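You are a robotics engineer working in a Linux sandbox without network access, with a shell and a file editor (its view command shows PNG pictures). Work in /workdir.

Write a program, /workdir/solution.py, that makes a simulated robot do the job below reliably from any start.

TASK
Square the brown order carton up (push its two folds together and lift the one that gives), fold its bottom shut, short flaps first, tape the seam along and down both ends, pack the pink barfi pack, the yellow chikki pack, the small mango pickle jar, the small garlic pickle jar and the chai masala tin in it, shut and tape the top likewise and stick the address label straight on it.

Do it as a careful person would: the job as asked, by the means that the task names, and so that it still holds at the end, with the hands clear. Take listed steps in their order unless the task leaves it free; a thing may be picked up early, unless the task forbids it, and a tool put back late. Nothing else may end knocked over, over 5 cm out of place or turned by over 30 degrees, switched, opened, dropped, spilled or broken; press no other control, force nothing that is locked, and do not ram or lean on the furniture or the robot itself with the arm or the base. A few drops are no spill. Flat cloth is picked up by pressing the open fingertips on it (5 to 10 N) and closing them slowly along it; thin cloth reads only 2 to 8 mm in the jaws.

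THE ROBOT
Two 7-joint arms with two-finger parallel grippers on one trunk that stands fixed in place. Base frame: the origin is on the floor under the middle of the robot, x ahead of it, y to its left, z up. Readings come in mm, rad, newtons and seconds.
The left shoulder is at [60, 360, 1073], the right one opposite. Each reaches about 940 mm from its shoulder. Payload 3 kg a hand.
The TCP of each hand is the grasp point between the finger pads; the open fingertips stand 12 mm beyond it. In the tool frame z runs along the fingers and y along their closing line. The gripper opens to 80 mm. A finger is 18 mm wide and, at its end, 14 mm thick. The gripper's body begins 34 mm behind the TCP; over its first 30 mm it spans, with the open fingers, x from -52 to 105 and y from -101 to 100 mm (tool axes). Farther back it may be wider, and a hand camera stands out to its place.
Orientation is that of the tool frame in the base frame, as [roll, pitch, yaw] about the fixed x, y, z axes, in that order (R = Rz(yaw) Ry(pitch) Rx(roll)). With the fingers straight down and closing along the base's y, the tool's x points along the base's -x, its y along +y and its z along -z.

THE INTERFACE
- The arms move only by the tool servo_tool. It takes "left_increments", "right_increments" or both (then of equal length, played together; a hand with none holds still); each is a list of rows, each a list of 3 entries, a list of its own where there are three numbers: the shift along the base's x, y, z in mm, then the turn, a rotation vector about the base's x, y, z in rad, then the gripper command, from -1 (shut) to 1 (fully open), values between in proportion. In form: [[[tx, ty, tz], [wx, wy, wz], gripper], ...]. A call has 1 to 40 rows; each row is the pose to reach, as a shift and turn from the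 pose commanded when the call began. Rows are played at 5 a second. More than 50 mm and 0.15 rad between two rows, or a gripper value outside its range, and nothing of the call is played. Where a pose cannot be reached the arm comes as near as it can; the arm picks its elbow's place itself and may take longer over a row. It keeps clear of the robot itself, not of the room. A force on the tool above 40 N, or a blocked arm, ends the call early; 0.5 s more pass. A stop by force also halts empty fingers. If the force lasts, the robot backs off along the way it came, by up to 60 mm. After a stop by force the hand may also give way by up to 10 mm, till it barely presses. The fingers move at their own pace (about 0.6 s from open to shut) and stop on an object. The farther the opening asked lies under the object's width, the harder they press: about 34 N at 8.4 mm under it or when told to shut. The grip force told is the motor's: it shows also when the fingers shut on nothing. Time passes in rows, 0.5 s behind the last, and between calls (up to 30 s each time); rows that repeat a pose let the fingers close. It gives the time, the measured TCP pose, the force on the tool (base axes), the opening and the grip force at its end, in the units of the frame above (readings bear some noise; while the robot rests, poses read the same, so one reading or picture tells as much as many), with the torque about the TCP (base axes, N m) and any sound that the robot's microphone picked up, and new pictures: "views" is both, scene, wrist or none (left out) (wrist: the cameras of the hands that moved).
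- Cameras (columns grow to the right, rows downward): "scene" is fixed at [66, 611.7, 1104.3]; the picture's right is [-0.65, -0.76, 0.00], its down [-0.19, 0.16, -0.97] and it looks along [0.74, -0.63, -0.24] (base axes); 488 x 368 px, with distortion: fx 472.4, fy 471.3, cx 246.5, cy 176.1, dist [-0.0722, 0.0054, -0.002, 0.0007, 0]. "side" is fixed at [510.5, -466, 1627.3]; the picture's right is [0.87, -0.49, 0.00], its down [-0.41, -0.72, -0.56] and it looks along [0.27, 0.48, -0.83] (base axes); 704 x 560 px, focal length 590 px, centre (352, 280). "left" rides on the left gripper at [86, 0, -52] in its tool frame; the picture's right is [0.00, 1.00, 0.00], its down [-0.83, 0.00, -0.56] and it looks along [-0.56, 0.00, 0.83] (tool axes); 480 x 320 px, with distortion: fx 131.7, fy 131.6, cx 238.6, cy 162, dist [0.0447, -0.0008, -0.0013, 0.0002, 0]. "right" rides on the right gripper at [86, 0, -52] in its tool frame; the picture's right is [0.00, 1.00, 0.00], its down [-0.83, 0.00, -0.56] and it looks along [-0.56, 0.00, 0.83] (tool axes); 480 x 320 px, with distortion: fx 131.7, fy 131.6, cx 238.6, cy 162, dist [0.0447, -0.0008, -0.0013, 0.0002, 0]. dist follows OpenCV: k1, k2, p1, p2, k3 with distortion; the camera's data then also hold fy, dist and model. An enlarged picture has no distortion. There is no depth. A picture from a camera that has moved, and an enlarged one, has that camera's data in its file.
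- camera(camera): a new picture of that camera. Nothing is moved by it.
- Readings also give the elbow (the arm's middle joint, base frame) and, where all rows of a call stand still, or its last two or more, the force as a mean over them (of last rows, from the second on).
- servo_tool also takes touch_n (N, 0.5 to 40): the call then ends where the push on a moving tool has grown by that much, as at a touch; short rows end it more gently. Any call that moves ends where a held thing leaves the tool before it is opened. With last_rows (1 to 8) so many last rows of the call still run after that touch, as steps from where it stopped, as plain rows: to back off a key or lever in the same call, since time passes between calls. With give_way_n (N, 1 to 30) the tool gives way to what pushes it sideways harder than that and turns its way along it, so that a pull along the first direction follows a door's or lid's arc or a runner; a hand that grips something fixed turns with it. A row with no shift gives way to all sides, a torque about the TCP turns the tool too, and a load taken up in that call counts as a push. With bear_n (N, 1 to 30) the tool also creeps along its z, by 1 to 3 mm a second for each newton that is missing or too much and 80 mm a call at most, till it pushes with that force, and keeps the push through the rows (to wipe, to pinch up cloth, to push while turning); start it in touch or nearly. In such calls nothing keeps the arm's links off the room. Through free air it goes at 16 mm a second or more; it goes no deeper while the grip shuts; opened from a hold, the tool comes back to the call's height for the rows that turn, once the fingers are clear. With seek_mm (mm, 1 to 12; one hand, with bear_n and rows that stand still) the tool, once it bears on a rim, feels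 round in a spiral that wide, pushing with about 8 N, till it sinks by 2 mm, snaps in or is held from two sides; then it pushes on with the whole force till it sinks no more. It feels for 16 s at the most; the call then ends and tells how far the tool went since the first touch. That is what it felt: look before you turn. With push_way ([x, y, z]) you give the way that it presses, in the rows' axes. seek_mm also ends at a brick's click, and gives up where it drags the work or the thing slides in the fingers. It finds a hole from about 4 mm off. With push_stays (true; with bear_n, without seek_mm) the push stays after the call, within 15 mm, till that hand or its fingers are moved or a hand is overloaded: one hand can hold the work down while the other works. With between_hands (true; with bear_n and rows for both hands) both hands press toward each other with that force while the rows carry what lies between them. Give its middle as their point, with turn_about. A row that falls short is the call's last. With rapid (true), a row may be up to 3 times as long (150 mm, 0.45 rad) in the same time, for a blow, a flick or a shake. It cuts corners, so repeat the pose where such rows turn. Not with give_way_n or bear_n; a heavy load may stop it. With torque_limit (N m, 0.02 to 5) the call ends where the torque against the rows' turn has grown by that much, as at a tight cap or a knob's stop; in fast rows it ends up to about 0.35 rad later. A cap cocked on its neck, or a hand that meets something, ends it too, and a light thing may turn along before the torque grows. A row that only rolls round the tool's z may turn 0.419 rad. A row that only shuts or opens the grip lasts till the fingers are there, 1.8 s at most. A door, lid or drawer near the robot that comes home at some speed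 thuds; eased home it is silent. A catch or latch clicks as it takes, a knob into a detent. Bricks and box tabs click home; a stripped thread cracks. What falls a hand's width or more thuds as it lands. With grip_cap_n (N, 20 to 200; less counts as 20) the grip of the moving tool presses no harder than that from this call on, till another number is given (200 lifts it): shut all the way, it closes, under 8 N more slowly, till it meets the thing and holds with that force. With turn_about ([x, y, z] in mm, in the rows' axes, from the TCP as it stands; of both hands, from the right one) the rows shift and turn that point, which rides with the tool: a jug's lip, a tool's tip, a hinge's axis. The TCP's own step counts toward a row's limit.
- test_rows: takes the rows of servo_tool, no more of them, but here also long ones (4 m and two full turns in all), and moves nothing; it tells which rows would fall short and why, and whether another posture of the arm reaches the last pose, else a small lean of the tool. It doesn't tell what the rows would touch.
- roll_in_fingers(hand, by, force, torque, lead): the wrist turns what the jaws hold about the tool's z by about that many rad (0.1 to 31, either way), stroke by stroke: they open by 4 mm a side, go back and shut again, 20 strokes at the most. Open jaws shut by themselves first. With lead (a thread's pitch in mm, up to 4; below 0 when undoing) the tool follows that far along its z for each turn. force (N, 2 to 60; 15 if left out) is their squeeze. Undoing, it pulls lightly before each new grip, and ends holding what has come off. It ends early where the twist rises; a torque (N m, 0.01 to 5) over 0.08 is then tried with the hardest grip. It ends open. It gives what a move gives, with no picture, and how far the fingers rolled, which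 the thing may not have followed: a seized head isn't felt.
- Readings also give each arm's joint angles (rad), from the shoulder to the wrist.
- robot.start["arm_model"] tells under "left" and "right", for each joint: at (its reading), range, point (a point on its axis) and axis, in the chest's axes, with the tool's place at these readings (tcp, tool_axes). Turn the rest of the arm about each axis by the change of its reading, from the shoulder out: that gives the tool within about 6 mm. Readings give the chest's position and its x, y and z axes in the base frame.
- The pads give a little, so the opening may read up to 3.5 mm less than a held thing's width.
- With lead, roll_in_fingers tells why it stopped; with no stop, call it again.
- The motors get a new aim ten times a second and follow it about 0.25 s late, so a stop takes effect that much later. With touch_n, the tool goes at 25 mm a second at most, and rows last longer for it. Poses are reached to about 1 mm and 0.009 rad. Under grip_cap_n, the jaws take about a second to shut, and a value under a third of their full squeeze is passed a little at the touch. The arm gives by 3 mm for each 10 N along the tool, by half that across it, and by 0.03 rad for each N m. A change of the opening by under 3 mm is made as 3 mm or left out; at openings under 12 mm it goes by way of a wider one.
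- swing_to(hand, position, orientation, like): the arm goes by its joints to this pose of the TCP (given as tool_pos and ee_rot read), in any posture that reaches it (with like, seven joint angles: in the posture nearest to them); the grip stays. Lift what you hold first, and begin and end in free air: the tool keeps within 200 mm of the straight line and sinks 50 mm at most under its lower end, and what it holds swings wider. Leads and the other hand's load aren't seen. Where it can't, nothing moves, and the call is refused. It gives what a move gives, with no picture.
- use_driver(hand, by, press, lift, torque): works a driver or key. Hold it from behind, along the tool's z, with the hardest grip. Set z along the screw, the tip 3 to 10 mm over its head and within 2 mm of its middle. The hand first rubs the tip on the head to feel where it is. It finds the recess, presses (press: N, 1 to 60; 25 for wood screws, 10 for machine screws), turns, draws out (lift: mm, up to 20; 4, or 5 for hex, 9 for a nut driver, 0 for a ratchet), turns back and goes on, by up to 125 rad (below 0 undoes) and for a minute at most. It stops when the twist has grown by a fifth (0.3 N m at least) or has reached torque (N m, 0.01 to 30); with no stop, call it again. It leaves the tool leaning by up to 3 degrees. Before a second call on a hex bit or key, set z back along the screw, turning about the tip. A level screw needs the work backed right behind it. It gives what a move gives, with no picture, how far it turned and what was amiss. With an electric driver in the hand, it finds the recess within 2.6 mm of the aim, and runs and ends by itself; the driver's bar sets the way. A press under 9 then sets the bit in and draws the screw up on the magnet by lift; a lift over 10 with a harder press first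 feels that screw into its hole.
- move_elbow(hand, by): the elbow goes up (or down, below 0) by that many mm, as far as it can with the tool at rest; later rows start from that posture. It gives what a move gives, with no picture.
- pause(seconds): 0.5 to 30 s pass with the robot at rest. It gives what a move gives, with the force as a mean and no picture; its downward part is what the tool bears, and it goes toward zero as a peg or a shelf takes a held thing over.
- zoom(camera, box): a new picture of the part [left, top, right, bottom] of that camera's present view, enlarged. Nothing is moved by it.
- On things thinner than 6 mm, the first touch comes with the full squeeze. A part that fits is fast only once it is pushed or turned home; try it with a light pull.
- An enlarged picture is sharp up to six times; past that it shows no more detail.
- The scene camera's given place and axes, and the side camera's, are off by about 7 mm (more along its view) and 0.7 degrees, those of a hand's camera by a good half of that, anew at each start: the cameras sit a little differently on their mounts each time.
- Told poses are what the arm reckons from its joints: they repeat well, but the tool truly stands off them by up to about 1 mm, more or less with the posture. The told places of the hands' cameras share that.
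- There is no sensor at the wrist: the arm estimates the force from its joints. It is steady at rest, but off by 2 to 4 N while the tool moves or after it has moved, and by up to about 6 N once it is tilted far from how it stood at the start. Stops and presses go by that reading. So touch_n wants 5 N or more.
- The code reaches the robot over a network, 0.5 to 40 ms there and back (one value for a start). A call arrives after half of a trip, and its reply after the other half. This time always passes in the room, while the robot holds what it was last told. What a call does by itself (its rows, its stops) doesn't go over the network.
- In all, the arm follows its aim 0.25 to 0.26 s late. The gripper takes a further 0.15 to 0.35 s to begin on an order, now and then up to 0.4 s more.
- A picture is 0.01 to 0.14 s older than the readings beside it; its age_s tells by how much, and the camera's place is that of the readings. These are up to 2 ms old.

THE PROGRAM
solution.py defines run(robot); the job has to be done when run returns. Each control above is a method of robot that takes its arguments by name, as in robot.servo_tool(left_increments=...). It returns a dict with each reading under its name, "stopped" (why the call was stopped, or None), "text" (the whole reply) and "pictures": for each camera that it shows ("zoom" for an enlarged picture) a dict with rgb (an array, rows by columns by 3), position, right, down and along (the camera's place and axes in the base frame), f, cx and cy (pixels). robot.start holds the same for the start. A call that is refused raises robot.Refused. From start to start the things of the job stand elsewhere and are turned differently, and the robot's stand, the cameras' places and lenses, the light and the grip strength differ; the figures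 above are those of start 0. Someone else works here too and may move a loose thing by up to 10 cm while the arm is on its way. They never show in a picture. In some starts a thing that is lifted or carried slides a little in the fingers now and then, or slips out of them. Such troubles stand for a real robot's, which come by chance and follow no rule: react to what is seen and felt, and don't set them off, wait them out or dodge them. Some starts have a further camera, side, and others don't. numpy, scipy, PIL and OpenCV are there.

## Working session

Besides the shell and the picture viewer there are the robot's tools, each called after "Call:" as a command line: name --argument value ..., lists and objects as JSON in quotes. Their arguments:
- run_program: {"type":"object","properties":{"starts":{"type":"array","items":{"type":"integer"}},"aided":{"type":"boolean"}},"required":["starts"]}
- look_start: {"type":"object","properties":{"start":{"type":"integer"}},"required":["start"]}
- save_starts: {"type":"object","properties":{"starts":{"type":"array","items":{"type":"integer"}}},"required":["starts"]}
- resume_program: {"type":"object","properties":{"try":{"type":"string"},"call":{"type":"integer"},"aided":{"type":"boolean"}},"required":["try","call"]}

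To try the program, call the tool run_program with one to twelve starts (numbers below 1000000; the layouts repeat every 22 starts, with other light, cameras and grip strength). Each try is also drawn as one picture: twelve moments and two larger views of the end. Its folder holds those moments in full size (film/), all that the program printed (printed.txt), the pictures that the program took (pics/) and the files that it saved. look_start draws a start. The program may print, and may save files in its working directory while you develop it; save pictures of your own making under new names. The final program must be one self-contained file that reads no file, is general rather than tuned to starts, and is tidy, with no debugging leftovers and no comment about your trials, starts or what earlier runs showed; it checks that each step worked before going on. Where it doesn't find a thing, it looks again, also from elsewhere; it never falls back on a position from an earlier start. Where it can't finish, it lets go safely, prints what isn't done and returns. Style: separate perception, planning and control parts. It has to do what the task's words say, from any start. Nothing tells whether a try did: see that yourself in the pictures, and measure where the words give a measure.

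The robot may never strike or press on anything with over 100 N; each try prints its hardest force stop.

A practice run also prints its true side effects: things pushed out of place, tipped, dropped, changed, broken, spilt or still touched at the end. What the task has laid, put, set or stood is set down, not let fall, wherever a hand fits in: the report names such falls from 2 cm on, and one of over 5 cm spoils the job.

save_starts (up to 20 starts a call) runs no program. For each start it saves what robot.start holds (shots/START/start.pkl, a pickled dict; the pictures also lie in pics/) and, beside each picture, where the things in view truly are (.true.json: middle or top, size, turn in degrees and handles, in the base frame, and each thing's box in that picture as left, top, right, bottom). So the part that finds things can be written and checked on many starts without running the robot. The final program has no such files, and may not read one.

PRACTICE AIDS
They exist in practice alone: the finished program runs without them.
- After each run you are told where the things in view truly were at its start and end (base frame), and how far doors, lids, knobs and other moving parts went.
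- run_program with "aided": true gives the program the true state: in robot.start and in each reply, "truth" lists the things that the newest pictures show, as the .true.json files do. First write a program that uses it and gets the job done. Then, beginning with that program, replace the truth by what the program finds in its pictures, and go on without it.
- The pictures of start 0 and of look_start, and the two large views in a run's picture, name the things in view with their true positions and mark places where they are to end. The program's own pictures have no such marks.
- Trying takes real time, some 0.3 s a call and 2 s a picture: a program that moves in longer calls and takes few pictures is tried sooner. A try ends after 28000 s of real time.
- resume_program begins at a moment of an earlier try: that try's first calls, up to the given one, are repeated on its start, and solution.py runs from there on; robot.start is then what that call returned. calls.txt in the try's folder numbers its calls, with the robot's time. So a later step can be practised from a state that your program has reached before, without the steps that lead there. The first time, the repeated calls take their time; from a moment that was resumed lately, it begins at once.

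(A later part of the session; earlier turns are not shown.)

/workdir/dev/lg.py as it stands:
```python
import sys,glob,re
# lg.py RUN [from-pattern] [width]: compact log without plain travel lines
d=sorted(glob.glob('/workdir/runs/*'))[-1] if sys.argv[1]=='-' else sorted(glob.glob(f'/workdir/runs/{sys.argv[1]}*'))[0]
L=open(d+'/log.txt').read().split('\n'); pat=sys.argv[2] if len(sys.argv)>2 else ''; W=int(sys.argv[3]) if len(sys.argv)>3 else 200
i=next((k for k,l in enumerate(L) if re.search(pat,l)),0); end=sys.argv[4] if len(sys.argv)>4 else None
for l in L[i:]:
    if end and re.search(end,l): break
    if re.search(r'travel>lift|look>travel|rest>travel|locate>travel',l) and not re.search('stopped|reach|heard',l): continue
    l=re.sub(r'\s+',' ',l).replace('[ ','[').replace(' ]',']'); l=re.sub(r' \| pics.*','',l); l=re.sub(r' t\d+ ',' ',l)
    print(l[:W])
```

View /workdir/runs/095_start30/film.png

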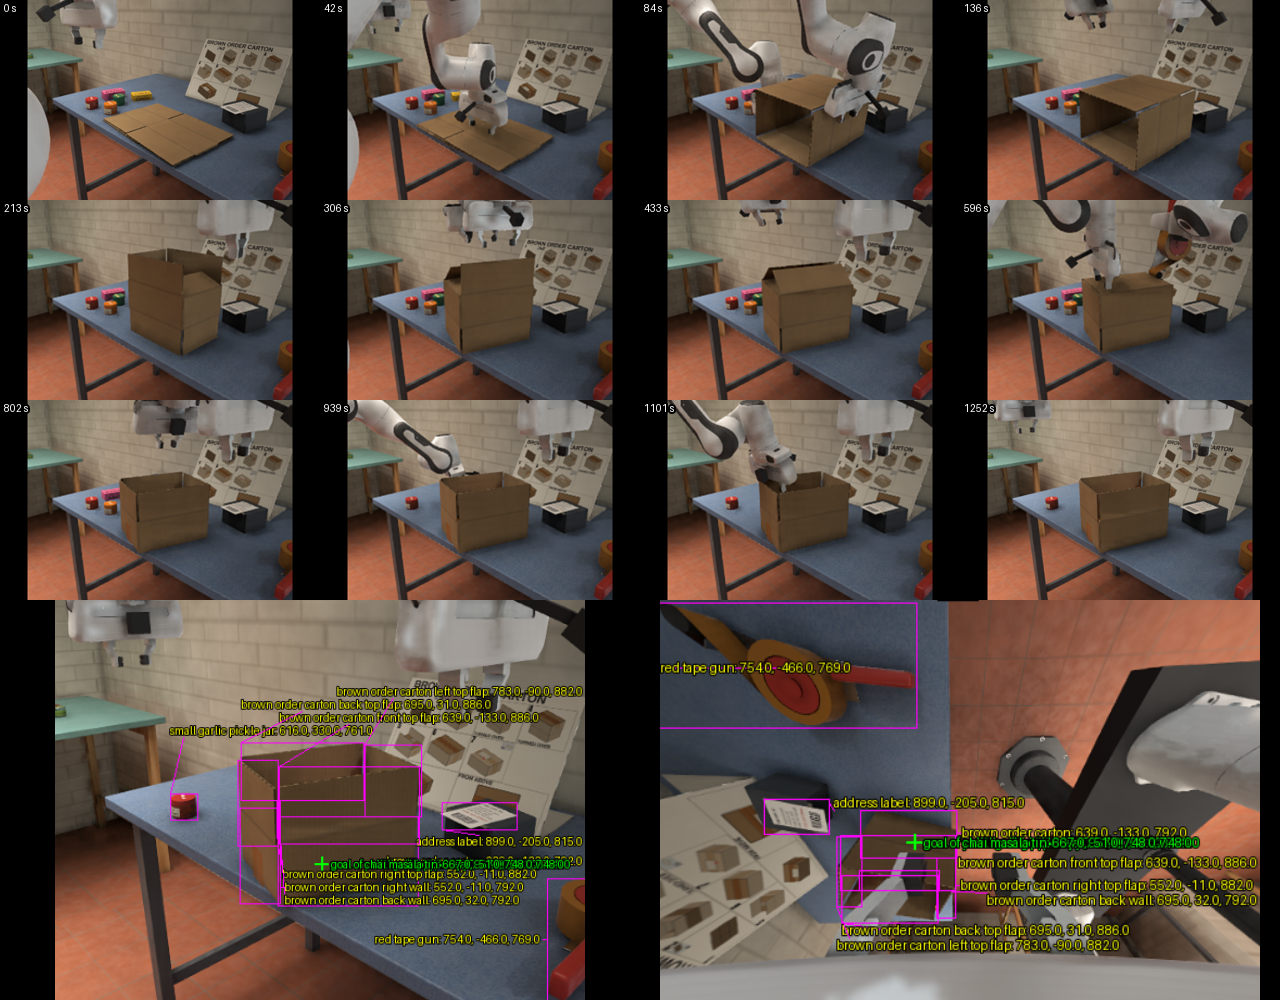

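```bash
cd /workdir/dev; python3 lg.py 095_start30 "#42[0-9] " 190 "#466" | cut -c1-190 | head -50; echo ...; python3 lg.py 095_start30 "#51[0-9] " 190  | grep -v "^#.*travel\|let_go" | cut -c1-190 | head -50; grep -h "held thing left" ../runs/0[89]*/log.txt | grep "^#" | cut -c1-110
```

```text
#420 take>set_down l[759.3 260.1 789.1] F[-0.4 0.8 -1.9] w49.7 
#421 set_down>release l[759.6 260.3 767.7] F[-0.4 -0.5 -0.6] w49.7 
#422 release>grip l[759.5 260.3 767.7] F[-0.8 -0.3 -0.7] w71.6 g0.0 
#423 take>set_down l[759.7 260. 837.] F[0. 1.2 -1.4] w71.6 
 find_thing chikki pack -> (759.3,260.1,0.0) |
 plan_grasp -> [(759.3,260.1,0.0) -180 0 0] 0.0s
#427 approach>travel l[759.4 260.2 827.4] F[-1.2 1.3 -0.4] w71.6 
 find_thing chikki pack -> (758.8,259.8,0.4) |
#429 pick>descend l[759.2 260.2 767.7] F[-0.9 0.3 -0.7] w71.6 
#430 seize>grip l[759.1 260.2 767.7] F[-0.9 0.4 -0.7] w49.7 g26.8 
#431 take>pick l[758.5 260.3 827.4] F[-0.5 1. -1.8] w49.7 
#433 set_in>travel l[692.4 38. 990.2] F[-0.4 0.7 -0.1] w0.0 heard: thud stopped in row 25 (left hand): the held thing left the tool; the commanded pose is now the measured one
!! stopped in row 25 (left hand): the held thing left the tool; the commanded pose is now the measured one
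#434 let_go>wait l[692.3 38. 990.2] F[-0.6 0.6 -0.4] w0.0 r[520.1 -379.6 1080.] F[-0.2 0. -2.] w40.0 
#435 let_go>grip l[692.3 38.1 990.2] F[-0.5 0.6 -0.4] w10.1 g0.0 
#436 _run_code>let_go l[692.4 38.4 1005.4] F[-0.4 0. -1.3] w10.1 
#437 let_go>lift l[692.1 38.2 1060.5] F[-1.4 0. -0.8] w10.1 
#439 rest>unwind l[520.1 300.1 1079.6] F[-0.7 -0.7 -0.3] w10.1 r[520.1 -379.6 1080.] F[-1.4 0. -0.3] w40.0 
#440 let_go>lift r[520.1 -379.6 1080.] F[-1.4 0. -0.5] w40.0 
#442 look_afresh>travel l[631.8 73.6 1112.1] F[1.6 0.2 -1.1] w10.1 r[683.5 -183.3 1111.7] F[0.7 -1.8 0.4] w40.0 
 find_carton -> (663.7,-53.6,-20.7) skew89.7 [-1.5 2.2 2.2 0.4] |
 find_carton -> (663.7,-53.6,-20.7) skew89.7 [-1.5 2.2 2.2 0.4] |
 find_carton_among -> (663.7,-53.6,-20.7) skew89.7 [-1.5 2.2 2.2 0.4] |
== 13 pack the goods #444 t982
#446 look_inside>travel l[639.9 -116.6 1035.7] F[-0.9 0.6 -0.3] w10.1 
 find_packed chikki pack -> None |
#448 locate>travel l[625.3 35. 942.4] F[1.1 -0.1 3.6] w10.1 stopped in row 14 (left hand): the force on the tool passed its limit at 46 N (the readings are from after the stop); the commande
!! stopped in row 14 (left hand): the force on the tool passed its limit at 46 N (the readings are from after the stop); the commanded pose is now the measured one
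#449 let_go>wait l[625.1 35.4 943.3] F[2.1 -0.3 1.7] w10.1 r[519.8 -379.9 1080.2] F[-1.1 -0.7 0.8] w40.0 
#450 let_go>grip l[625.1 35.4 943.2] F[1.3 -1.3 2.7] w19.8 g0.0 
#451 _run_code>let_go l[620.2 36.4 955.2] F[-1.5 1.4 -1.4] w19.8 
#452 let_go>lift l[620.4 35.6 1058.1] F[-1.3 -0.5 -2.3] w19.8 
#455 let_go>lift r[519.8 -379.9 1080.2] F[-0.4 0.3 -1.7] w40.0 
#457 look_afresh>travel l[631.5 73.8 1111.8] F[0.3 1. -1.] w19.8 r[683.4 -183.2 1111.8] F[0.5 -1.2 -1.1] w40.0 
 find_carton -> (664.2,-52.3,-20.1) skew89.7 [-1.5 0.4 2.2 0.3] |
 find_carton -> (664.2,-52.3,-20.1) skew89.7 [-1.5 0.4 2.2 0.3] |
 find_carton_among -> (664.2,-52.3,-20.1) skew89.7 [-1.5 0.4 2.2 0.3] |
== 13 pack the goods #459 t1009
#461 rest>unwind l[520.3 300.1 1079.5] F[-0.6 1.7 -0.6] w19.8 r[520. -379.9 1079.9] F[0. 0. -0.1] w40.0 
#462 look_inside>travel l[640.4 -115.5 1034.9] F[-1. -0.2 -0.4] w19.8 
 find_packed chikki pack -> None |
#464 locate>travel l[624.7 35.2 942.8] F[0.3 0.7 2.6] w20.2 stopped in row 14 (left hand): the force on the tool passed its limit at 44 N (the readings are from after the stop); the commande
!! stopped in row 14 (left hand): the force on the tool passed its limit at 44 N (the readings are from after the stop); the commanded pose is now the measured one
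#465 let_go>wait l[624.3 35.7 943.2] F[2.1 0.3 0.5] w19.8 r[520. -380. 1079.9] F[0.1 -0.2 -0.4] w40.0 
...
#515 rest>unwind l[519.9 299.7 1080.3] F[-1.1 -1.1 0.1] w59.8 r[519.9 -380.1 1080.1] F[-0.8 -0.2 0.] w40.0 
 find_carton -> (666.4,-51.2,-19.1) skew89.5 [-0.4 -0.1 0.9 0.5] |
 find_carton -> (666.7,-51.4,-19.0) skew89.5 [-0.1 -0. 0.7 0.6] |
 find_carton_among -> (666.4,-51.2,-19.1) skew89.5 [-0.4 -0.1 0.9 0.5] |
== 13 pack the goods #520 t1118
 find_packed chikki pack -> None |
 find_thing chikki pack -> None |
 find_thing chikki pack -> None |
 find_thing chikki pack -> (772.2,172.0,-90.3) |
 find_thing chikki pack -> (770.2,159.0,-90.6) |
 plan_grasp -> [(770.2,159.0,-90.6) -180 0 0] 0.0s
 find_thing chikki pack -> (753.8,162.9,-91.5) |
 find_thing chikki pack -> None |
 find_thing chikki pack -> None |
 find_thing chikki pack -> (770.6,159.2,-90.7) |
#577 pick>descend l[770. 158.9 766.9] F[-0.7 0.5 -1.3] w72.0 
#578 seize>grip l[770.1 158.8 767.] F[-0.4 0.4 -1.1] w29.9 g26.8 
!! the chikki pack isn't in the hand
== end #585 t1252

#309 t734 take>pick l[759.7 221.9 827.5] F[-0.1  1.7 -0.2] w39.8 stopped in row 3 (left hand): the held thing 
#352 t820 travel>lift l[601.7 351.  956.3] F[ 0.7  1.1 -0.1] w0.0 heard: thud stopped in row 4 (left hand): th
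#129 t343 tape>take_gun r[ 737.2 -479.7  904.9] F[-0.2  0.5 -0.1] w0.0 stopped in row 8 (right hand): the held
#167 t411 tape>take_gun r[ 730.7 -532.7 1016.7] F[-0.8 -0.3 -0.5] w0.0 stopped in row 13 (right hand): the hel
#205 t475 tape>take_gun r[ 774.8 -599.5  846.4] F[-0.8  0.6  0.8] w0.0 stopped in row 5 (right hand): the held
#479 t1150 g>stick_label r[ 763.1 -329.3  850.5] F[ 0.  -0.1  0.2] w0.0 stopped in row 6 (right hand): the hel
#342 t797 take>pick l[882.5 239.6 827.2] F[ 1.2 -1.3 -0.9] w38.8 stopped in row 3 (left hand): the held thing 
#574 t1325 g>stick_label r[ 850.2 -226.8  851. ] F[-2.6 -2.5 -1.2] w0.0 stopped in row 6 (right hand): the hel
#130 t348 tape>tape_far_end r[ 809.2 -431.8 1062.6] F[ 2.  -0.1  0.6] w0.0 heard: thud stopped in row 7 (right
#201 t523 take>pick l[680.4 228.9 836. ] F[0.2 1.  0.7] w42.9 stopped in row 3 (left hand): the held thing lef
#282 t659 take_gun>lift r[ 827.  -513.6  872.6] F[ 0.1  0.  -0.5] w0.0 stopped in row 6 (right hand): the held
#399 t972 take_gun>lift r[ 731.3 -535.6  871.7] F[-1.  -1.2 -2.3] w0.0 stopped in row 6 (right hand): the held
#186 t470 put_back>set_down r[ 781.8 -483.3  953. ] F[ 1.  -0.8  2.3] w0.0 heard: thud stopped in row 10 (righ
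#178 t457 put_back>set_down r[ 728.5 -397.9  815.4] F[-1.9  0.3 -0.1] w0.0 stopped in row 14 (right hand): the
#216 t526 take_gun>lift r[ 726.4 -412.1  845.2] F[ 0.1 -1.6  0.4] w0.0 stopped in row 5 (right hand): the held
#286 t680 put_back>set_down r[ 728.6 -397.6  806.3] F[0.9 0.7 1.6] w0.0 stopped in row 15 (right hand): the he
#323 t746 take_gun>lift r[ 729.6 -421.5  841. ] F[ 0.6 -0.5  1. ] w0.0 stopped in row 5 (right hand): the held
#633 t1444 take_gun>lift r[ 738.5 -396.8  835. ] F[-0.7 -1.5 -1.2] w0.0 stopped in row 4 (right hand): the hel
#433 t966 set_in>travel l[692.4  38.  990.2] F[-0.4  0.7 -0.1] w0.0 heard: thud stopped in row 25 (left hand):
```

```bash
cd /workdir; cat src/c_find.py; grep -n "def job_things" -B42 -A25 src/a_head.py
```

```text
def evidence(views, colour, points):
    """How well points show a colour, as the mean over the views that hold them."""
    total, count = 0.0, 0.0
    for view in views:
        pixels = view.project(points)
        held = view.holds(pixels)
        total, count = total + held * view.read(view.shows(colour), pixels), count + held
    return total / np.maximum(count, 1)


def search(views, marks, around, spans, step, turn):
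    """The place near a given one where the marks, (colour, points, weight) each, are seen best."""
    for steps in ((step, step, turn), (step / 3, step / 3, turn / 3)):
        xs, ys, yaws = (np.arange(-int(span / s), int(span / s) + 1) * s for span, s in zip(spans, steps))
        shifts = block(xs, ys, [0])
        scores = np.array([sum(weight * evidence(views, colour, around.shifted(yaw=yaw).world(points) + shifts[:, None]).mean(axis=1)
                               for colour, points, weight in marks) for yaw in yaws])
        scores -= 1e-4 * (np.linalg.norm(shifts, axis=1) + np.abs(yaws)[:, None])
        i, j = np.unravel_index(np.argmax(scores), scores.shape)
        around = Place(*(around.xy + shifts[j, :2]), around.yaw + yaws[i])
        spans = (step, step, min(turn, spans[2]))
    return around, scores[i, j]


def border(half_x, half_y, height, count=4):
    """Points along a level rectangle."""
    along = np.linspace(-1, 1, count)
    return np.unique(np.vstack([block(along, (-1, 1), [1]), block((-1, 1), along, [1])]), axis=0) * (half_x, half_y, height)


def marks_of(thing):
    """Where a thing shows its colour from above, and where beside it that colour ends."""
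    top = np.vstack(thing.shape)[:, 2].max()
    if thing.is_gun:
        handle = [("red", block(np.linspace(-100, -10, 6), [0], [40]), 0.3), ("red", block((-90, -50), (-32, 32), [40]), -0.25)]
        if thing.colour == "grey":
            plate = np.vstack([block((15, 65, 110), (-35, 8), [top]), [(145, 5, top), (175, 22, top)]])
            return handle + [("grey", plate, 0.4), ("grey", block((20, 160), (-65, 50), [0]), -0.4),
                             ("orange", drum(84, -27, 46, [51], 12)[7:12], 0.25), ("red", block((74, 94), [-54], [51]), 0.1)]
        hub = drum(84, 27, 28, [53], 8)
        return handle + [("red", hub, 0.4), ("grey", hub, -0.4), ("orange", drum(84, 27, 46, [53], 8), 0.35)]
    if thing.is_round:
        return [(thing.colour, np.vstack([drum(0, 0, r, [top], 8) for r in (13, 22)]), 1.0),
                (thing.colour, drum(0, 0, 42, [top], 12), -1.0)]
    x, y = thing.size[:2] / 2
    return [(thing.colour, border(x - 5, y - 5, top, 5), 1.0), (thing.colour, border(x + 12, y + 12, top, 5), -0.8)]


def find_thing(views, thing, around, spans):
    """The place of a thing within the spans (x, y, yaw) about a place, or None."""
    spans = (*spans[:2], 0 if thing.is_round else spans[2])
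    place, score = search(views, marks_of(thing), around, spans, 12, 12)
    if score < (0.7 if thing.is_gun and len(views) > 1 else 0.3):       # half a gun looks alike on either side
        return None
    colours = ("white", "not white") if thing.colour == "white" else ("not table", "table")
    values, errors, matched = fit_outline(lambda v: replace(thing, place=Place(*v)).parts(),
                                          (place.x, place.y, place.yaw), (8, 8, 6 if spans[2] else 0.1),
                                          views, *colours, spacing=5, reaches=(8, 4, 2))
    return Place(*values) if matched > 0.35 and errors[:2].max() < 2 else None


def find_packed(view, thing, carton):
    """The place of one of the goods on the carton's floor, or None. Its colour is told from that of the card round it."""
    walls = view.project(carton.place.world(border(HALF_LONG, HALF_WIDE, 50, 9)))
    inside = cv2.fillConvexPoly(np.zeros(view.light.shape, np.float32), cv2.convexHull(walls.astype(np.int32)), 1)
    card = unit(np.median(view.tint[inside > 0], axis=0))
    along, across = view.tint @ card, view.tint @ (-card[1], card[0])
    hue, (low, high) = np.degrees(np.arctan2(across, along)), HUE_FROM_CARD[thing.colour]
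    unlike = ramp(np.hypot(across, np.maximum(along - 0.62, 0)), 0.06, 0.11)
    vivid = ramp(np.hypot(along, across) / COLOURS[thing.colour][1][0], 0.6, 0.75)
    view.maps[thing.colour] = (inside * unlike * vivid * (hue > low) * (hue < high)).astype(np.float32)
    lifted = replace(thing, shape=[part + 2 * BOARD * Z for part in thing.shape])
    place, score = search([view], marks_of(lifted), carton.place.shifted(yaw=90), (126, 108, 0 if thing.is_round else 84), 9, 12)
    return place if score > 0.58 else None


def find_label(views, label, carton):
    """The place of the label on the shut carton's top, or None."""
    lying = replace(label, shape=[part + (carton.top - part[:, 2].max()) * Z for part in label.shape])
    return find_thing(views, lying, carton.place, (72, 72, 24))


def carton_marks(carton):
    """Points spread over the carton's panels, in its place's frame."""
    corners = carton.place.local(np.array(carton.parts())).reshape(-1, 2, 2, 2, 3).mean(axis=2)
    shares = np.array([(1 - s, s) for s in (0.06, 0.5, 0.94)])
    points = np.einsum("ia,jb,pabk->pijk", shares, shares, corners).reshape(-1, 3)
    return [("card", points, 1.0), ("table", points, -0.5)]


def calibrate(views, cameras):
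    """Finds the flat carton in views of both hands, and with it how their cameras sit."""
    flat = Carton(Place(700, -40, 0), LYING, skew=2)
    place, score = search(views, carton_marks(flat), flat.place, (160, 160, 30), 20, 6)

    def build(values):
        for camera, mount in zip(cameras, values[3:].reshape(-1, 6)):
            camera.mount = mount
        return replace(flat, place=Place(*values[:3])).parts()

    values, _, matched = fit_outline(build, np.r_[place.x, place.y, place.yaw, np.zeros(12)],
                                     [30, 30, 8] + [3, 3, 3, 0.4, 0.4, 0.4] * 2, views, "card",
                                     reaches=(20, 12, 6, 3, 2))
    return replace(flat, place=Place(*values[:3])) if score > 0.6 and matched > 0.55 else None


def cover(views, carton):
    """Area of card less area of anything else, in pixels, that the carton would hide in the views."""
    total = 0.0
    for view in views:
        mask = np.zeros(view.light.shape, np.uint8)
        for pixels in view.project(np.array(carton.parts())):
            if pixels.min() > -5e3:
                cv2.fillConvexPoly(mask, cv2.convexHull((pixels * 8).astype(np.int32)), 1, shift=3)
        rows = int(view.centre[1] + 0.33 * view.focal[1])
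        total += (2 * view.shows("card")[:rows] - 1)[mask[:rows] > 0].sum()
    return total


def swing_flaps(views, carton):
    """The carton with each upper flap at the angle at which it covers the card in the views best."""
    for side in range(4):
        angles = np.r_[carton.upper[side], np.arange(-40, 91, 5)]
        scores = np.array([cover(views, carton.with_flap(side, angle)) for angle in angles])
        if scores.max() > scores[0] + 60 * len(views):
            carton = carton.with_flap(side, angles[np.argmax(scores)])
    return carton


def find_carton(views, expected):
    """The carton as it is, starting from how it is expected; None where it doesn't look like that."""
    loose_flaps, loose_walls = expected.stance is STANDING, expected.stance is LYING and expected.skew > 10
    place, score = search(views, carton_marks(expected), expected.place, (130, 130, 18), 16, 6)
    carton = replace(expected, place=place)
    spread = [10, 10, 5, 6 if loose_walls else 0.3] + [10 if loose_flaps else 1] * 4

    def build(values):
        return replace(expected, place=Place(*values[:3]), skew=values[3], upper=values[4:])

    def refine(start, reaches):
        values, errors, matched = fit_outline(
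            lambda v: build(v).parts(), np.r_[start.place.xy, start.place.yaw, start.skew, start.upper],
            spread, views, "card", "not card", reaches=reaches)
        return build(values), errors, matched

    carton, _, _ = refine(carton, (16, 8, 4))
    carton, errors, matched = refine(swing_flaps(views, carton) if loose_flaps else carton, (6, 3, 2))
    return carton if score > 0.5 and matched > 0.45 and errors[:3].max() < 1.5 else None


def find_carton_among(views, guesses):
    """The carton as the guess that suits the views best makes it out, or None."""
    guesses = guesses + [replace(guess, skew=skew) for guess in guesses if guess.stance is LYING for skew in (2, 18, 35, 55, 75)]
    found = [carton for carton in (find_carton(views, guess) for guess in guesses) if carton]
    return max(found, key=lambda carton: cover(views, carton), default=None)
177-    @property
178-    def top(self):
179-        """Height of the shut upper flaps over the table."""
180-        return self.rim + BOARD
181-
182-    def parts(self):
183-        panels = self.panels()
184-        return list(self.place.world(panels - panels[..., 2].min() * Z))
185-
186-
187-@dataclass(eq=False)
188-class Thing:
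189-    """A rigid thing on the table: convex parts in its own frame, and the colour it is known by."""
190-    name: str
191-    colour: str
192-    shape: list
193-    place: Place = None
194-
195-    @property
196-    def size(self):
197-        return np.ptp(np.vstack(self.shape), axis=0)
198-
199-    @property
200-    def is_round(self):
201-        return len(self.shape[0]) > 8
202-
203-    @property
204-    def is_gun(self):
205-        return len(self.shape) > 1
206-
207-    def parts(self):
208-        return [self.place.world(part) for part in self.shape]
209-
210-
211-def pack(name, colour, length, width, height):
212-    return Thing(name, colour, [block((-length / 2, length / 2), (-width / 2, width / 2), (0, height))])
213-
214-
215-def jar(name, colour, height):
216-    return Thing(name, colour, [drum(0, 0, 27, (0, height))])
217-
218-
219:def job_things():
220-    """The goods in the order of packing, the tape gun (about its grip point) and the label."""
221-    goods = [jar("mango pickle jar", "orange", 43), jar("chai masala tin", "green", 42),
222-             pack("barfi pack", "pink", 100, 55, 36), pack("chikki pack", "yellow", 90, 50, 30),
223-             jar("garlic pickle jar", "red", 43)]
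224-    gun = Thing("tape gun", "red", [block((-105, 26), (-11, 11), (18, 40)), drum(84, 27, 54, (5, 53)),
225-                                    drum(190, -33, 12, (2, 56), 12)])
226-    label = Thing("address label", "white", [block((-57, 57), (-38, 38), (74.8, 75))])
227-    return goods, gun, label
228-
229-
230-def overturned(gun):
231-    """The tape gun with its side plate up."""
232-    return replace(gun, colour="grey", shape=[part * (1, -1, -1) + 56 * Z for part in gun.shape])
233-
234-
235-def feeder_under(label):
236-    return Thing("label feeder", "dark", [block((-33, 85), (-60, 60), (0, 75))], label.place)
```

```bash
cd /workdir; sed -n 1,150p src/d_plan.py
```

```text
# ====================================================================== planning
# A station is a dict of poses, by hand, that are to be reached at the same time.

TIPS = (0, 0, 12)                   # the fingertips in the tool frame
LENS = (86, 0, -52)                 # the hand's camera
SNUG = 21                           # so far along the tape gun's handle, a finger lies against its roll
ROLLER = (SNUG - 190, -33, -2)      # the gun's roller when it is held there
DOWN = frame(-Z, -X)                # fingers down, camera toward the robot
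CAMERA_LEFT, CAMERA_RIGHT = rot(Z, -90) @ DOWN, rot(Z, 90) @ DOWN
TABLE_TOP = Place(0, 0, 0)
REST = {"left": TABLE_TOP.pose((520, 300, 340), CAMERA_LEFT), "right": TABLE_TOP.pose((520, -380, 340), CAMERA_RIGHT)}
POSTURE = {hand: vec(0.1 * side, -0.27, 0, 2.33, 0, 1.07, -1.55) for hand, side in SIDE.items()}
LANE = 29.5                         # how far off the seam a hand fits in the carton, camera and all
LABEL_ASIDE = -43                   # the label goes beside the seam
BUTT = -88                          # so far along it, the handle's end is held
PEEL = 38                           # pitch of the fingers that take the label
HAND_BODY = np.vstack([
    block((-19, 0, 19), np.linspace(-100, 100, 15), (-34, -58, -83, -108)),
    block((-52, -29), (-17, 17), (-44, -80)),
    [(x, y, z) for x, z in ((100, -51), (113, -70), (93, -84), (80, -64)) for y in (-12, 12)],
    drum(0, 0, 45, (-110, -145, -180, -215, -250), 12)])


def hand_points(pose):
    half = (80 if pose.width is None else pose.width) / 2
    fingers = [(x, side * (half + y), z) for side in (-1, 1) for x in (-9, 9)
               for y, z in ((0, 12), (14, 12), (14, -6), (26, -25))]
    return np.vstack([fingers, HAND_BODY]) @ pose.axes.T + pose.point


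def footprint(carton, place):
    half = carton.panels().reshape(-1, 3).max(axis=0)
    return place.world(border(half[0], half[1], 0, 15))


def as_thing(carton, place):
    """The carton at a place as one solid block."""
    corners = carton.panels().reshape(-1, 3)
    half, height = corners.max(axis=0), np.ptp(corners[:, 2])
    return Thing("carton", "card", [block((-half[0], half[0]), (-half[1], half[1]), (0, height))], place)


def clearance(points, things):
    """Least distance from points to the things, each part of which counts as a solid column."""
    points, least = points[points[:, 2] < TABLE + 300], 100.0
    for thing in things if len(points) else ():
        local = thing.place.local(points)
        for part in thing.shape:
            low, high = part.min(axis=0), part.max(axis=0)
            away, half = np.abs(local - (low + high) / 2)[:, :2], (high - low)[:2] / 2
            if len(part) > 8:
                beside = np.linalg.norm(away, axis=1) - half[0]
            else:
                beside = (away - half).max(axis=1)
            least = min(least, np.maximum(beside, local[:, 2] - high[2]).min())
    return least


def reach_to_spare(hand, pose):
    """How much farther the arm could stretch."""
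    fingers = pose.axes[:, 2]
    wrist = pose.point - 207 * fingers - vec(60, 360 * SIDE[hand], 1073)
    return 700 - np.linalg.norm(wrist - 88 * unit(wrist - fingers * (wrist @ fingers)))


def within_reach(hand, pose, spare=20):
    """The pose, drawn back toward the robot as far as the arm needs."""
    while reach_to_spare(hand, pose) < spare:
        pose = pose.shifted(-5 * X)
    return pose


def over(hand, pose, height, share=1):
    """The pose raised by a share of the way to a height, and drawn back if the arm needs that."""
    rise = share * (height - pose.point[2])
    return within_reach(hand, pose.raised(rise), 5) if rise > 0 else pose


def room(stations, things):
    """The least that is to spare at these stations, in reach or to the things."""
    poses = [entry for station in stations for entry in station.items()]
    return min(min(reach_to_spare(*entry) for entry in poses) + 5,
               clearance(np.vstack([hand_points(pose) for _, pose in poses]), things))


def choose(options, room_of, enough=10):
    """The first option that has room enough, else the one with the most."""
    best, most = None, -np.inf
    for option in options:
        spare = room_of(option)
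        if spare >= enough:
            return option
        if spare > most:
            best, most = option, spare
    if most < 0:
        raise Trouble("there is no room for the hands")
    return best


def places(xs, ys, yaws, near):
    """A grid of places, those nearest to a given one first."""
    return sorted((Place(*values) for values in block(xs, ys, yaws)), key=near.off)


def looking(target, heading, back, height):
    """The pose from which the camera sees a target along a heading, from so far back and so high over it."""
    place = Place(target[0], target[1], heading)
    pitch = np.degrees(np.arctan2(back, height)) - 17
    return place.pose((-back, 0, target[2] - TABLE + height), rot(Y, -pitch) @ DOWN, about=LENS)


def survey_stations(higher):
    """Views of the whole table from both hands."""
    spots = (((600, 280, 320, 0), (600, -60, 290, 0)), ((690, 300, 320, -90), (700, -60, 220, 170)),
             ((680, 120, 260, -90), (690, -230, 260, 90)), ((700, -20, 220, -180), (650, -400, 310, 0)),
             ((600, 0, 290, 0), (790, -330, 310, 0)))
    return [{hand: TABLE_TOP.pose(spot[:3], rot(Z, spot[3]) @ DOWN).raised(higher) for hand, spot in zip(HANDS, pair)}
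            for pair in spots]


def carton_views(carton):
    """Stations from which both hands see the carton: the usual one, then others."""
    top = np.vstack(carton.parts())[:, 2].max()
    middle = vec(*carton.place.xy, (TABLE + top) / 2)
    height = max(top + 200, TABLE + 330) - middle[2]
    return [{hand: within_reach(hand, looking(middle, heading + turn, 230, height + lift))
             for hand, heading in zip(HANDS, (-76, 99))} for turn, lift in ((0, 0), (25, 40), (-15, 80))]


def thing_views(thing, missed):
    """Poses from which a hand sees a thing; they are higher and from other sides after each time that it was missed."""
    corners = np.vstack(thing.parts())
    top = vec(*(corners.min(axis=0) + corners.max(axis=0))[:2] / 2, corners[:, 2].max())
    sights = {"tape gun": ((0, 120, 220), (70, 90, 220)), "address label": ((0, 160, 170), (50, 140, 190))}.get(
        thing.name, ((180, 0, 200), (0, 110, 170), (-90, 110, 170))[:1 + 2 * bool(missed)])
    return [looking(top, heading, back, height + 45 * missed) for heading, back, height in sights]


def folds_pushed(base, angle, gap=0):
    """Both hands at the folds of the lying carton, whose lower wall is at base, with its walls at that angle."""
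    def ease(angles, values):
        return np.interp(angle, angles, values)

    press = ease((2, 10, 20, 35, 90), (14, 11, 5, 1.5, 1)) - gap
    heave = ease((12, 30, 65, 80), (0, 1.8, 1.8, 0))
    fold = HALF_LONG * Y + rot(X, -heave) @ vec(0, -2 * (HALF_LONG + HALF_WIDE * cosd(angle)) - BOARD * sind(angle),
                                                BOARD + 2 * HALF_WIDE * sind(angle))
    lean = ease((40, 65), (0, 14))
```

```bash
cd /workdir; sed -n 274,423p src/d_plan.py; cat src/b_perc.py | sed -n 1,110p
```

```text
    The top's tape keeps off the bottom's."""
    return (-42, -49, -41) if carton.lower else (-52, -54, -54)


def plan_work_place(upright, things):
    """A place where the carton can be taped and turned over and, if upright, packed."""
    def room_at(place):
        carton = Carton(place, STANDING, lower=90 * upright)
        stations = [{"right": taping(carton, 144, -55, 70)}, {"right": on_short_flap(carton, FAR, 0)}][:1 + upright]
        if upright:
            stations += [{"left": carton.place.pose((35, -LANE, 30), CAMERA_LEFT)}]
            before = Carton(place, ON_END, upper=np.full(4, 90))
        else:
            before = replace(carton, upper=np.full(4, 90))
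        return min(room(stations, things), turn_room(before, before.place, FLIP_GRIPS[upright], things),
                   clearance(footprint(carton, place), things) - 15)

    best = Place(670, -62, -20)
    return choose(places(best.x + np.arange(-20, 11, 5), best.y + np.arange(-32, 17, 8), (-24, -20), best), room_at)


def grip_height(thing):
    return max(thing.size[2] - 18, thing.size[2] / 2) + TIPS[2]


def grasping(thing, place, turn, pitch=0, offset=0):
    """The left hand about one of the goods at a place: turned about the vertical, then pitched away from the robot."""
    return place.pose((offset, 0, grip_height(thing)), rot(Y, -pitch) @ rot(Z, turn) @ DOWN, thing.size[1] + 22)


def plan_grasp(thing, others, pitches):
    """How to take one of the goods, with the first of the pitches that does: place, turn, pitch and offset."""
    if thing.is_round:
        options = [(replace(thing.place, yaw=yaw), turn, pitch, 0) for pitch in pitches
                   for yaw in (0, -30, 30, -60, 60, -90) for turn in ((0,) if pitch else (-180, 0))]
    else:
        options = [(thing.place, turn, pitch, offset) for pitch in pitches
                   for offset in ((0, -15) if pitch else (0,)) for turn in (-180, 0)]

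    def room_for(option):
        pose = grasping(thing, *option)
        return min(room([{"left": pose}, {"left": pose.raised(60)}], others), hand_points(pose)[:, 2].min() - TABLE)

    return choose(options, room_for, 8)


def plan_stopover(thing, grasp, others):
    """A free place, nearer to the robot, for a pack that can't be taken from straight above."""
    def room_at(place):
        outline_points = place.world(border(*thing.size[:2] / 2, 0, 6))
        stations = [{"left": grasping(thing, place, *grasp[1:])}, {"left": grasping(thing, place, -180)}]
        return min(room(stations, others), clearance(outline_points, others))

    options = places(np.arange(640, 801, 20), np.arange(220, 401, 20), (0,), replace(thing.place, x=760))
    return choose(options, room_at, 14)


@dataclass
class Slot:
    """Where one of the goods is set down in the carton; one set down off the middle is pushed to that end."""
    x: float
    side: int                       # 1 left of the seam, -1 right of it
    lean: float = 0

    @property
    def y(self):
        return self.side * (LANE + 52 * (1 - cosd(self.lean)) + 44 * sind(self.lean))

    def pose(self, carton, x, z, width=None, roll=0, inward=0):
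        axes = rot(Y, roll) @ rot(X, self.side * self.lean) @ (CAMERA_RIGHT if self.side > 0 else CAMERA_LEFT)
        return carton.place.pose((x, self.y - self.side * inward, z), axes, width)

    def height(self, thing):
        """Of the hand when the thing stands; the short flaps don't cover the middle of the floor."""
        return grip_height(thing) + (2 * BOARD if self.x else BOARD + 1)

    def takes(self, carton, place):
        """Whether a thing at that place in the carton can be gripped as in this slot."""
        x, y, _ = carton.place.local(place.world(0 * Z))
        return abs(x) < 28 and abs(y - self.y) < 14 and abs(wrap(place.yaw - carton.place.yaw - 90, 180)) < 15

    def way_in(self, carton):
        """Down between the flaps, swerving so that neither side of the hand lands on an edge."""
        swerves = ((250, -6), (155, -6), (135, 4), (100, 0)) if self.lean else ((250, 8), (138, 8), (120, 0))
        return [self.pose(carton, 0, z, inward=inward) for z, inward in swerves]


def plan_packing(goods):
    """The goods in order, each with its slot: two jars at the near end, the barfi at the far one, the rest between."""
    jars = sorted((thing for thing in goods if thing.is_round), key=lambda thing: -thing.place.x)
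    packs = sorted((thing for thing in goods if not thing.is_round), key=lambda thing: -thing.size[0])
    return list(zip(jars[:2] + packs + jars[2:],
                    (Slot(-17, -1), Slot(-17, 1), Slot(17, 1), Slot(0, 1), Slot(0, -1, 20))))


def gun_grasp(place, along=SNUG, pitch=0, width=52):
    """The right hand about the handle of the gun at a place, with the fingers pitched toward its roller."""
    return place.pose((along, 0, 27), rot(Y, -pitch) @ DOWN, width)


def plan_gun_rest(gun, near, others):
    """A place for the gun, the given one if that does, from which it can be taken from straight above."""
    def room_at(place):
        spare = room([{"right": gun_grasp(place, along)} for along in (8, SNUG + 5)], others)
        return spare if place is near else min(spare - 10, clearance(np.vstack(replace(gun, place=place).parts()), others) - 15)

    return choose([near] + places(np.arange(680, 801, 15), np.arange(-530, -399, 15), (0, 12), near), room_at, 2)


def plan_gun_shift(gun, target, others):
    """The hand's way with the gun to a target: just over the table, or over the label feeder if that is in between."""
    grasp = choose(((8, 0), (-10, 12), (-30, 25), (-60, 30)),
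                   lambda grasp: room([{"right": gun_grasp(place, *grasp)} for place in (gun.place, target)], others))
    way = [gun.place.toward(target, share) for share in np.linspace(0, 1, 7)]
    spare = min(clearance(np.vstack(replace(gun, place=place).parts()), others) for place in way[1:-1])
    start, end = gun_grasp(gun.place, *grasp), gun_grasp(target, *grasp)
    return [start, *(gun_grasp(place, *grasp, 0).raised(10 if spare > 10 else 95) for place in way), end.raised(10).opened(0), end]


def somersault(place):
    """The way of a hand that has the overturned gun by its butt.

    The gun is swung till it hangs past the vertical; its roller then stands while it is lowered to lie at the place.
    """
    def at(angle, pitch):
        point = vec(202 + 290 * cosd(angle), 0, 290 * sind(angle) + 28 * abs(cosd(angle)))
        return place.pose(point, rot(Y, -pitch) @ rot(Z, 180) @ DOWN)

    return [at(110, 30).raised(45), at(90, 60).raised(30),
            *(at(angle, np.interp(angle, (90, 120, 180), (60, 90, 40))) for angle in range(90, 181, 10))]


def label_held(place, point, pitch, width=None):
    """The right hand with its fingers one above the other and their tips at a point."""
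    return place.pose(point, frame(vec(cosd(pitch), 0, -sind(pitch)), -Y), width, TIPS)


def label_grasp(label, bend=PEEL, width=0, depth=13):
    """The lower finger so deep under the label's free end, which it has bent up by that angle."""
    end = vec(-19 - 38 * cosd(bend), 0, 76 + 38 * sind(bend))
    return label_held(label.place, end + rot(Y, PEEL) @ vec(depth, 0, width / 2), PEEL, width)


def plan_labelling(carton, label, things):
    """A place for the shut carton that leaves the way to the label free."""
    way = [label_grasp(label, -10, 28, depth) for depth in (13, -10, -30)]

    def room_at(place):
        return min(clearance(np.vstack([hand_points(pose) for pose in way]), [as_thing(carton, place)]),
                   clearance(footprint(carton, place), things))


# ==================================================================== perception

TABLE_TINT = vec(-0.17, 0.21)       # log(R/G), log(B/G) of the table under white light
COLOURS = {                         # ranges of hue and of saturation in that plane
    "card": ((-88, -42), (0.17, 1.3)),
    "orange": ((-68, -31), (0.42, 9)),
    "red": ((-24, 10), (0.34, 9)),
    "pink": ((13, 50), (0.36, 9)),
    "green": ((-175, -105), (0.22, 9)),
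    "yellow": ((-98, -71), (0.8, 9)),
}
HUE_FROM_CARD = {"green": (-130, -45), "yellow": (-45, -11), "orange": (-11, 32), "red": (32, 64), "pink": (64, 120)}


def ramp(value, low, high):
    return np.clip((value - low) / (high - low), 0, 1)


class Camera:
    """What is learnt about a hand's camera: how it sits on its mount, and its colour cast."""

    def __init__(self):
        self.mount = np.zeros(6)    # shift (mm) and turn (degrees) in the camera's own axes
        self.cast = None


class View:
    """One picture with its geometry and its colour classes."""

    def __init__(self, picture, camera):
        self.camera = camera
        self.told_position = np.array(picture["position"], float)
        self.told_axes = np.column_stack([picture[k] for k in ("right", "down", "along")])
        self.focal = vec(picture["f"], picture.get("fy", picture["f"]))
        self.centre = vec(picture["cx"], picture["cy"])
        self.dist = np.array(picture.get("dist", np.zeros(5)), float)
        self.rgb = np.asarray(picture["rgb"], np.float32)
        logs = np.log(cv2.GaussianBlur(self.rgb, (0, 0), 0.8) + 4)
        tint = logs[..., [0, 2]] - logs[..., 1:2]
        if camera.cast is None:
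            blue = (tint[..., 1] - tint[..., 0])[:len(tint) * 5 // 8]
            table = blue > np.percentile(blue, 95) - 0.15
            camera.cast = np.median(tint[:len(blue)][table], axis=0) - TABLE_TINT
        self.tint = (tint - camera.cast).astype(np.float32)
        self.light = logs[..., 1]
        self.maps = {}

    @property
    def position(self):
        return self.told_position + self.told_axes @ self.camera.mount[:3]

    @property
    def axes(self):
        return self.told_axes @ Rotation.from_rotvec(np.radians(self.camera.mount[3:])).as_matrix()

    def project(self, points):
        """Pixels of points; those behind or far beside the camera land outside the picture."""
        local = (np.asarray(points, float) - self.position) @ self.axes
        flat = local[..., :2] / np.maximum(local[..., 2:], 1e-3)
        flat = np.clip(flat, -3, 3)
        x, y = flat[..., 0], flat[..., 1]
        k1, k2, p1, p2, k3 = self.dist
        r = x * x + y * y
        gain = 1 + r * (k1 + r * (k2 + r * k3))
        bent = np.stack([x * gain + 2 * p1 * x * y + p2 * (r + 2 * x * x),
                         y * gain + p1 * (r + 2 * y * y) + 2 * p2 * x * y], axis=-1)
        return np.where(local[..., 2:] > 1, bent * self.focal + self.centre - 0.5, -1e4)

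    def holds(self, pixels, margin=2):
        """Whether pixels lie in the picture and above the hand's own fingers."""
        height, width = self.light.shape
        end = vec(width, min(height, self.centre[1] + 0.33 * self.focal[1]))
        return np.all((pixels > margin) & (pixels < end - 1 - margin), axis=-1)

    @staticmethod
    def read(image, pixels):
        """Image values at an array of pixels; zero outside the picture."""
        flat = pixels.reshape(-1, 2).astype(np.float32)
        rows = -(-len(flat) // 1024)
        grid = np.resize(flat, (rows, 1024, 2))
        values = cv2.remap(image, grid, None, cv2.INTER_LINEAR)
        return values.reshape(rows * 1024, *image.shape[2:])[:len(flat)].reshape(pixels.shape[:-1] + image.shape[2:])

    def shows(self, colour):
        """For each pixel, from 0 to 1, how surely it has that colour."""
        if colour not in self.maps:
            self.maps[colour] = self._classify(colour).astype(np.float32)
        return self.maps[colour]

    def _classify(self, colour):
        if colour.startswith("not "):
            return 1 - self.shows(colour[4:])
        red, blue = self.tint[..., 0], self.tint[..., 1]
        hue, saturation = np.degrees(np.arctan2(blue, red)), np.hypot(red, blue)
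        if colour == "table":
            return ramp(saturation, 0.06, 0.14) * ramp(np.abs(wrap(hue - 129)), 55, 35)
        if colour == "grey":
            return ramp(saturation, 0.14, 0.08)
        if colour == "white":
            table = self.shows("table") > 0.9
            level = np.median(self.light[table] if table.any() else self.light)
            return ramp(saturation, 0.2, 0.12) * ramp(self.light - level, 0.05, 0.25)
        (low, high), (least, most) = COLOURS[colour]
        return (ramp(hue, low - 4, low + 4) * ramp(hue, high + 4, high - 4)
                * ramp(saturation, 0.85 * least, 1.15 * least) * ramp(saturation, 1.1 * most, 0.9 * most))


def outline(view, parts, spacing):
```

```bash
cd /workdir; sed -n 110,201p src/b_perc.py; sed -n 1,112p src/a_head.py
```

```text
def outline(view, parts, spacing):
    """Points on the outline of convex parts as seen in a view.

    Returns for each point its weights on the parts' stacked corners as (first, second,
    share), its pixel and its outward normal in the picture.
    """
    eye, corners = view.position, np.vstack(parts)
    shadow = (corners[:, :2] - eye[:2]) * 300 / np.maximum(eye[2] - corners[:, 2:], 5)
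    starts = np.cumsum([0] + [len(part) for part in parts])
    rings = [a + cv2.convexHull(shadow[a:b].astype(np.float32), returnPoints=False).ravel()
             for a, b in zip(starts, starts[1:])]
    first, second, share = [], [], []
    for ring in rings:
        for i, j in zip(ring, np.roll(ring, -1)):
            count = int(np.linalg.norm(corners[i] - corners[j]) / spacing + 0.5)
            first += [i] * count
            second += [j] * count
            share += list((np.arange(count) + 0.5) / max(count, 1))
    first, second, share = np.array(first), np.array(second), np.array(share)[:, None]
    points = corners[first] * (1 - share) + corners[second] * share
    tangent = shadow[second] - shadow[first]
    outward = tangent[:, ::-1] * (1, -1) / np.maximum(np.linalg.norm(tangent, axis=1, keepdims=True), 1e-6)
    drop = np.maximum(eye[2] - points[:, 2:], 5)
    here = (points[:, :2] - eye[:2]) * 300 / drop
    free = np.ones(len(points), bool)
    for ring, gap in itertools.product(rings, (0.3, 5.0)):
        edge = np.roll(shadow[ring], -1, axis=0) - shadow[ring]
        reach = (here + gap * outward)[:, None] - shadow[ring]
        free &= (edge[:, 0] * reach[..., 1] - edge[:, 1] * reach[..., 0] < 0).any(axis=1)
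    pixels = view.project(points)
    way = view.project(points + 0.02 * (corners[second] - corners[first])) - pixels
    normals = way[:, ::-1] * (1, -1) / np.maximum(np.linalg.norm(way, axis=1, keepdims=True), 1e-6)
    outside = view.project(points + np.c_[outward, np.zeros(len(points))]) - pixels
    normals *= np.sign((normals * outside).sum(axis=1, keepdims=True))
    keep = free & view.holds(pixels, 5)
    return (first[keep], second[keep], share[keep]), pixels[keep], normals[keep]


def find_edges(view, pixels, normals, inside, outside, reach):
    """Searches along the normals for the step from one colour to the other: offsets, and where found."""
    offsets = np.arange(-np.ceil(reach) - 5, np.ceil(reach) + 5.1, 0.5)
    lines = pixels[:, None] + offsets[:, None] * normals[:, None]
    inner, outer = view.read(view.shows(inside), lines), view.read(view.shows(outside), lines)
    index = np.arange(10, len(offsets) - 10)
    step = (np.minimum(inner[:, index - 4], inner[:, index - 6])
            * np.minimum(outer[:, index + 4], outer[:, index + 6]))
    best = index[np.argmax(step - 0.25 * np.abs(offsets[index]) / reach, axis=1)]
    rows = np.arange(len(pixels))[:, None]
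    aside = normals[:, None, ::-1] * (1, -1)
    rgb = sum(view.read(view.rgb, lines + k * aside) for k in (-1, 0, 1))
    contrast = rgb[rows, best[:, None] - 6] - rgb[rows, best[:, None] + 6]
    contrast = contrast if inside == "white" else contrast - contrast.mean(axis=2, keepdims=True)
    signal = (rgb * contrast).sum(axis=2)
    window = best[:, None] + np.arange(-7, 8)
    slope = signal[rows, window - 1] - signal[rows, window + 1]
    weight = np.maximum(slope - 0.4 * slope.max(axis=1, keepdims=True), 0) + 1e-9
    return (offsets[window] * weight).sum(axis=1) / weight.sum(axis=1), step[rows[:, 0], best - 10] > 0.4


def fit_outline(build, start, spread, views, inside, outside="table", spacing=9, reaches=(14, 7, 3, 2)):
    """Fits the values that build() makes parts from to the outlines in the views.

    Returns the values, their standard errors and the share of the outline that was matched.
    """
    start, spread = np.array(start, float), np.array(spread, float)
    values, errors, matched = start, spread, 0.0
    for reach in reaches:
        parts = build(values)
        seen, total = [], 0
        for view in views:
            weights, pixels, normals = outline(view, parts, spacing)
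            if len(pixels):
                scale = view.focal[0] / np.linalg.norm(np.vstack(parts).mean(axis=0) - view.position)
                offsets, found = find_edges(view, pixels, normals, inside, outside, max(2, reach * scale))
                edges = pixels + offsets[:, None] * normals
                seen.append((view, [w[found] for w in weights], edges[found], normals[found], max(0.5, scale * reach / 4)))
                total += len(pixels)

        def misfit(v):
            corners = np.vstack(build(v))
            gaps = [((view.project(corners[i] * (1 - t) + corners[j] * t) - edges) * normals).sum(axis=1) / noise
                    for view, (i, j, t), edges, normals, noise in seen]
            gaps = np.concatenate(gaps + [[]])
            return np.r_[np.sign(gaps) * np.sqrt(np.log1p(gaps ** 2)), (v - start) / spread]

        result = least_squares(lambda v: misfit(values + v), np.zeros(len(values)), max_nfev=12,
                               x_scale=np.minimum(spread, 3), diff_step=None)
        values = values + result.x
        errors = np.sqrt(np.diag(np.linalg.inv(result.jac.T @ result.jac)))
        matched = np.sum(np.abs(result.fun[:-len(values)]) < 1.3) / max(total, 1)
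    build(values)
    return values, errors, matched
"""Makes up, packs, seals and labels the brown order carton.

Lengths are in mm, angles in degrees, forces in N, all in the base frame unless a
carton frame is named (x along the seam away from the robot, y to its left, z up).
The file has four parts: shapes, perception, planning and control; the job comes last.
"""
import contextlib
import itertools
from dataclasses import dataclass, field, replace

import cv2
import numpy as np
from scipy.optimize import least_squares
from scipy.spatial.transform import Rotation

# ======================================================================== shapes

X, Y, Z = np.eye(3)
HANDS = ("left", "right")
SIDE = {"left": 1, "right": -1}

TABLE = 740.0                       # height of the table's top
BOARD = 3.5                         # thickness of the card
HALF_LONG, HALF_WIDE = 120.0, 85.0  # inside of the carton
HALF_HIGH = 50.0                    # middle of the walls to the long flaps' hinges
FLAP = 86.0
FAR, LEFT, NEAR, RIGHT = range(4)   # order of a carton's flaps


class Trouble(Exception):
    """A step didn't go as it should."""


def vec(*values):
    return np.array(values, float)


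def unit(v):
    return np.asarray(v, float) / np.linalg.norm(v)


def sind(angle):
    return np.sin(np.radians(angle))


def cosd(angle):
    return np.cos(np.radians(angle))


def rot(axis, angle):
    return Rotation.from_rotvec(unit(axis) * np.radians(angle)).as_matrix()


def turn_between(a, b):
    """Rotation vector (rad) that takes orientation a to b."""
    return Rotation.from_matrix(b @ a.T).as_rotvec()


def wrap(angle, period=360.0):
    return (angle + period / 2) % period - period / 2


def frame(z, x):
    """Orientation with the given z axis and its x axis as near to x as can be."""
    z = unit(z)
    x = unit(x - z * (x @ z))
    return np.column_stack([x, np.cross(z, x), z])


def block(xs, ys, zs):
    return np.array(list(itertools.product(xs, ys, zs)), float)


def drum(x, y, radius, zs, sides=24):
    angles = np.arange(sides) * 360 / sides
    return np.array([(x + radius * cosd(a), y + radius * sind(a), z) for z in zs for a in angles])


@dataclass
class Pose:
    """Where a hand's TCP is, how the hand is turned, and its opening (None: as it is)."""
    point: np.ndarray
    axes: np.ndarray
    width: float = None

    def shifted(self, shift):
        return replace(self, point=self.point + shift)

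    def raised(self, height):
        return self.shifted(height * Z)

    def opened(self, width):
        return replace(self, width=width)


@dataclass
class Place:
    """A frame on the table: its origin and its turn about the vertical."""
    x: float
    y: float
    yaw: float

    @property
    def xy(self):
        return vec(self.x, self.y)

    @property
    def axes(self):
        return rot(Z, self.yaw)

    def world(self, points):
        return np.asarray(points, float) @ self.axes.T + vec(self.x, self.y, TABLE)
```

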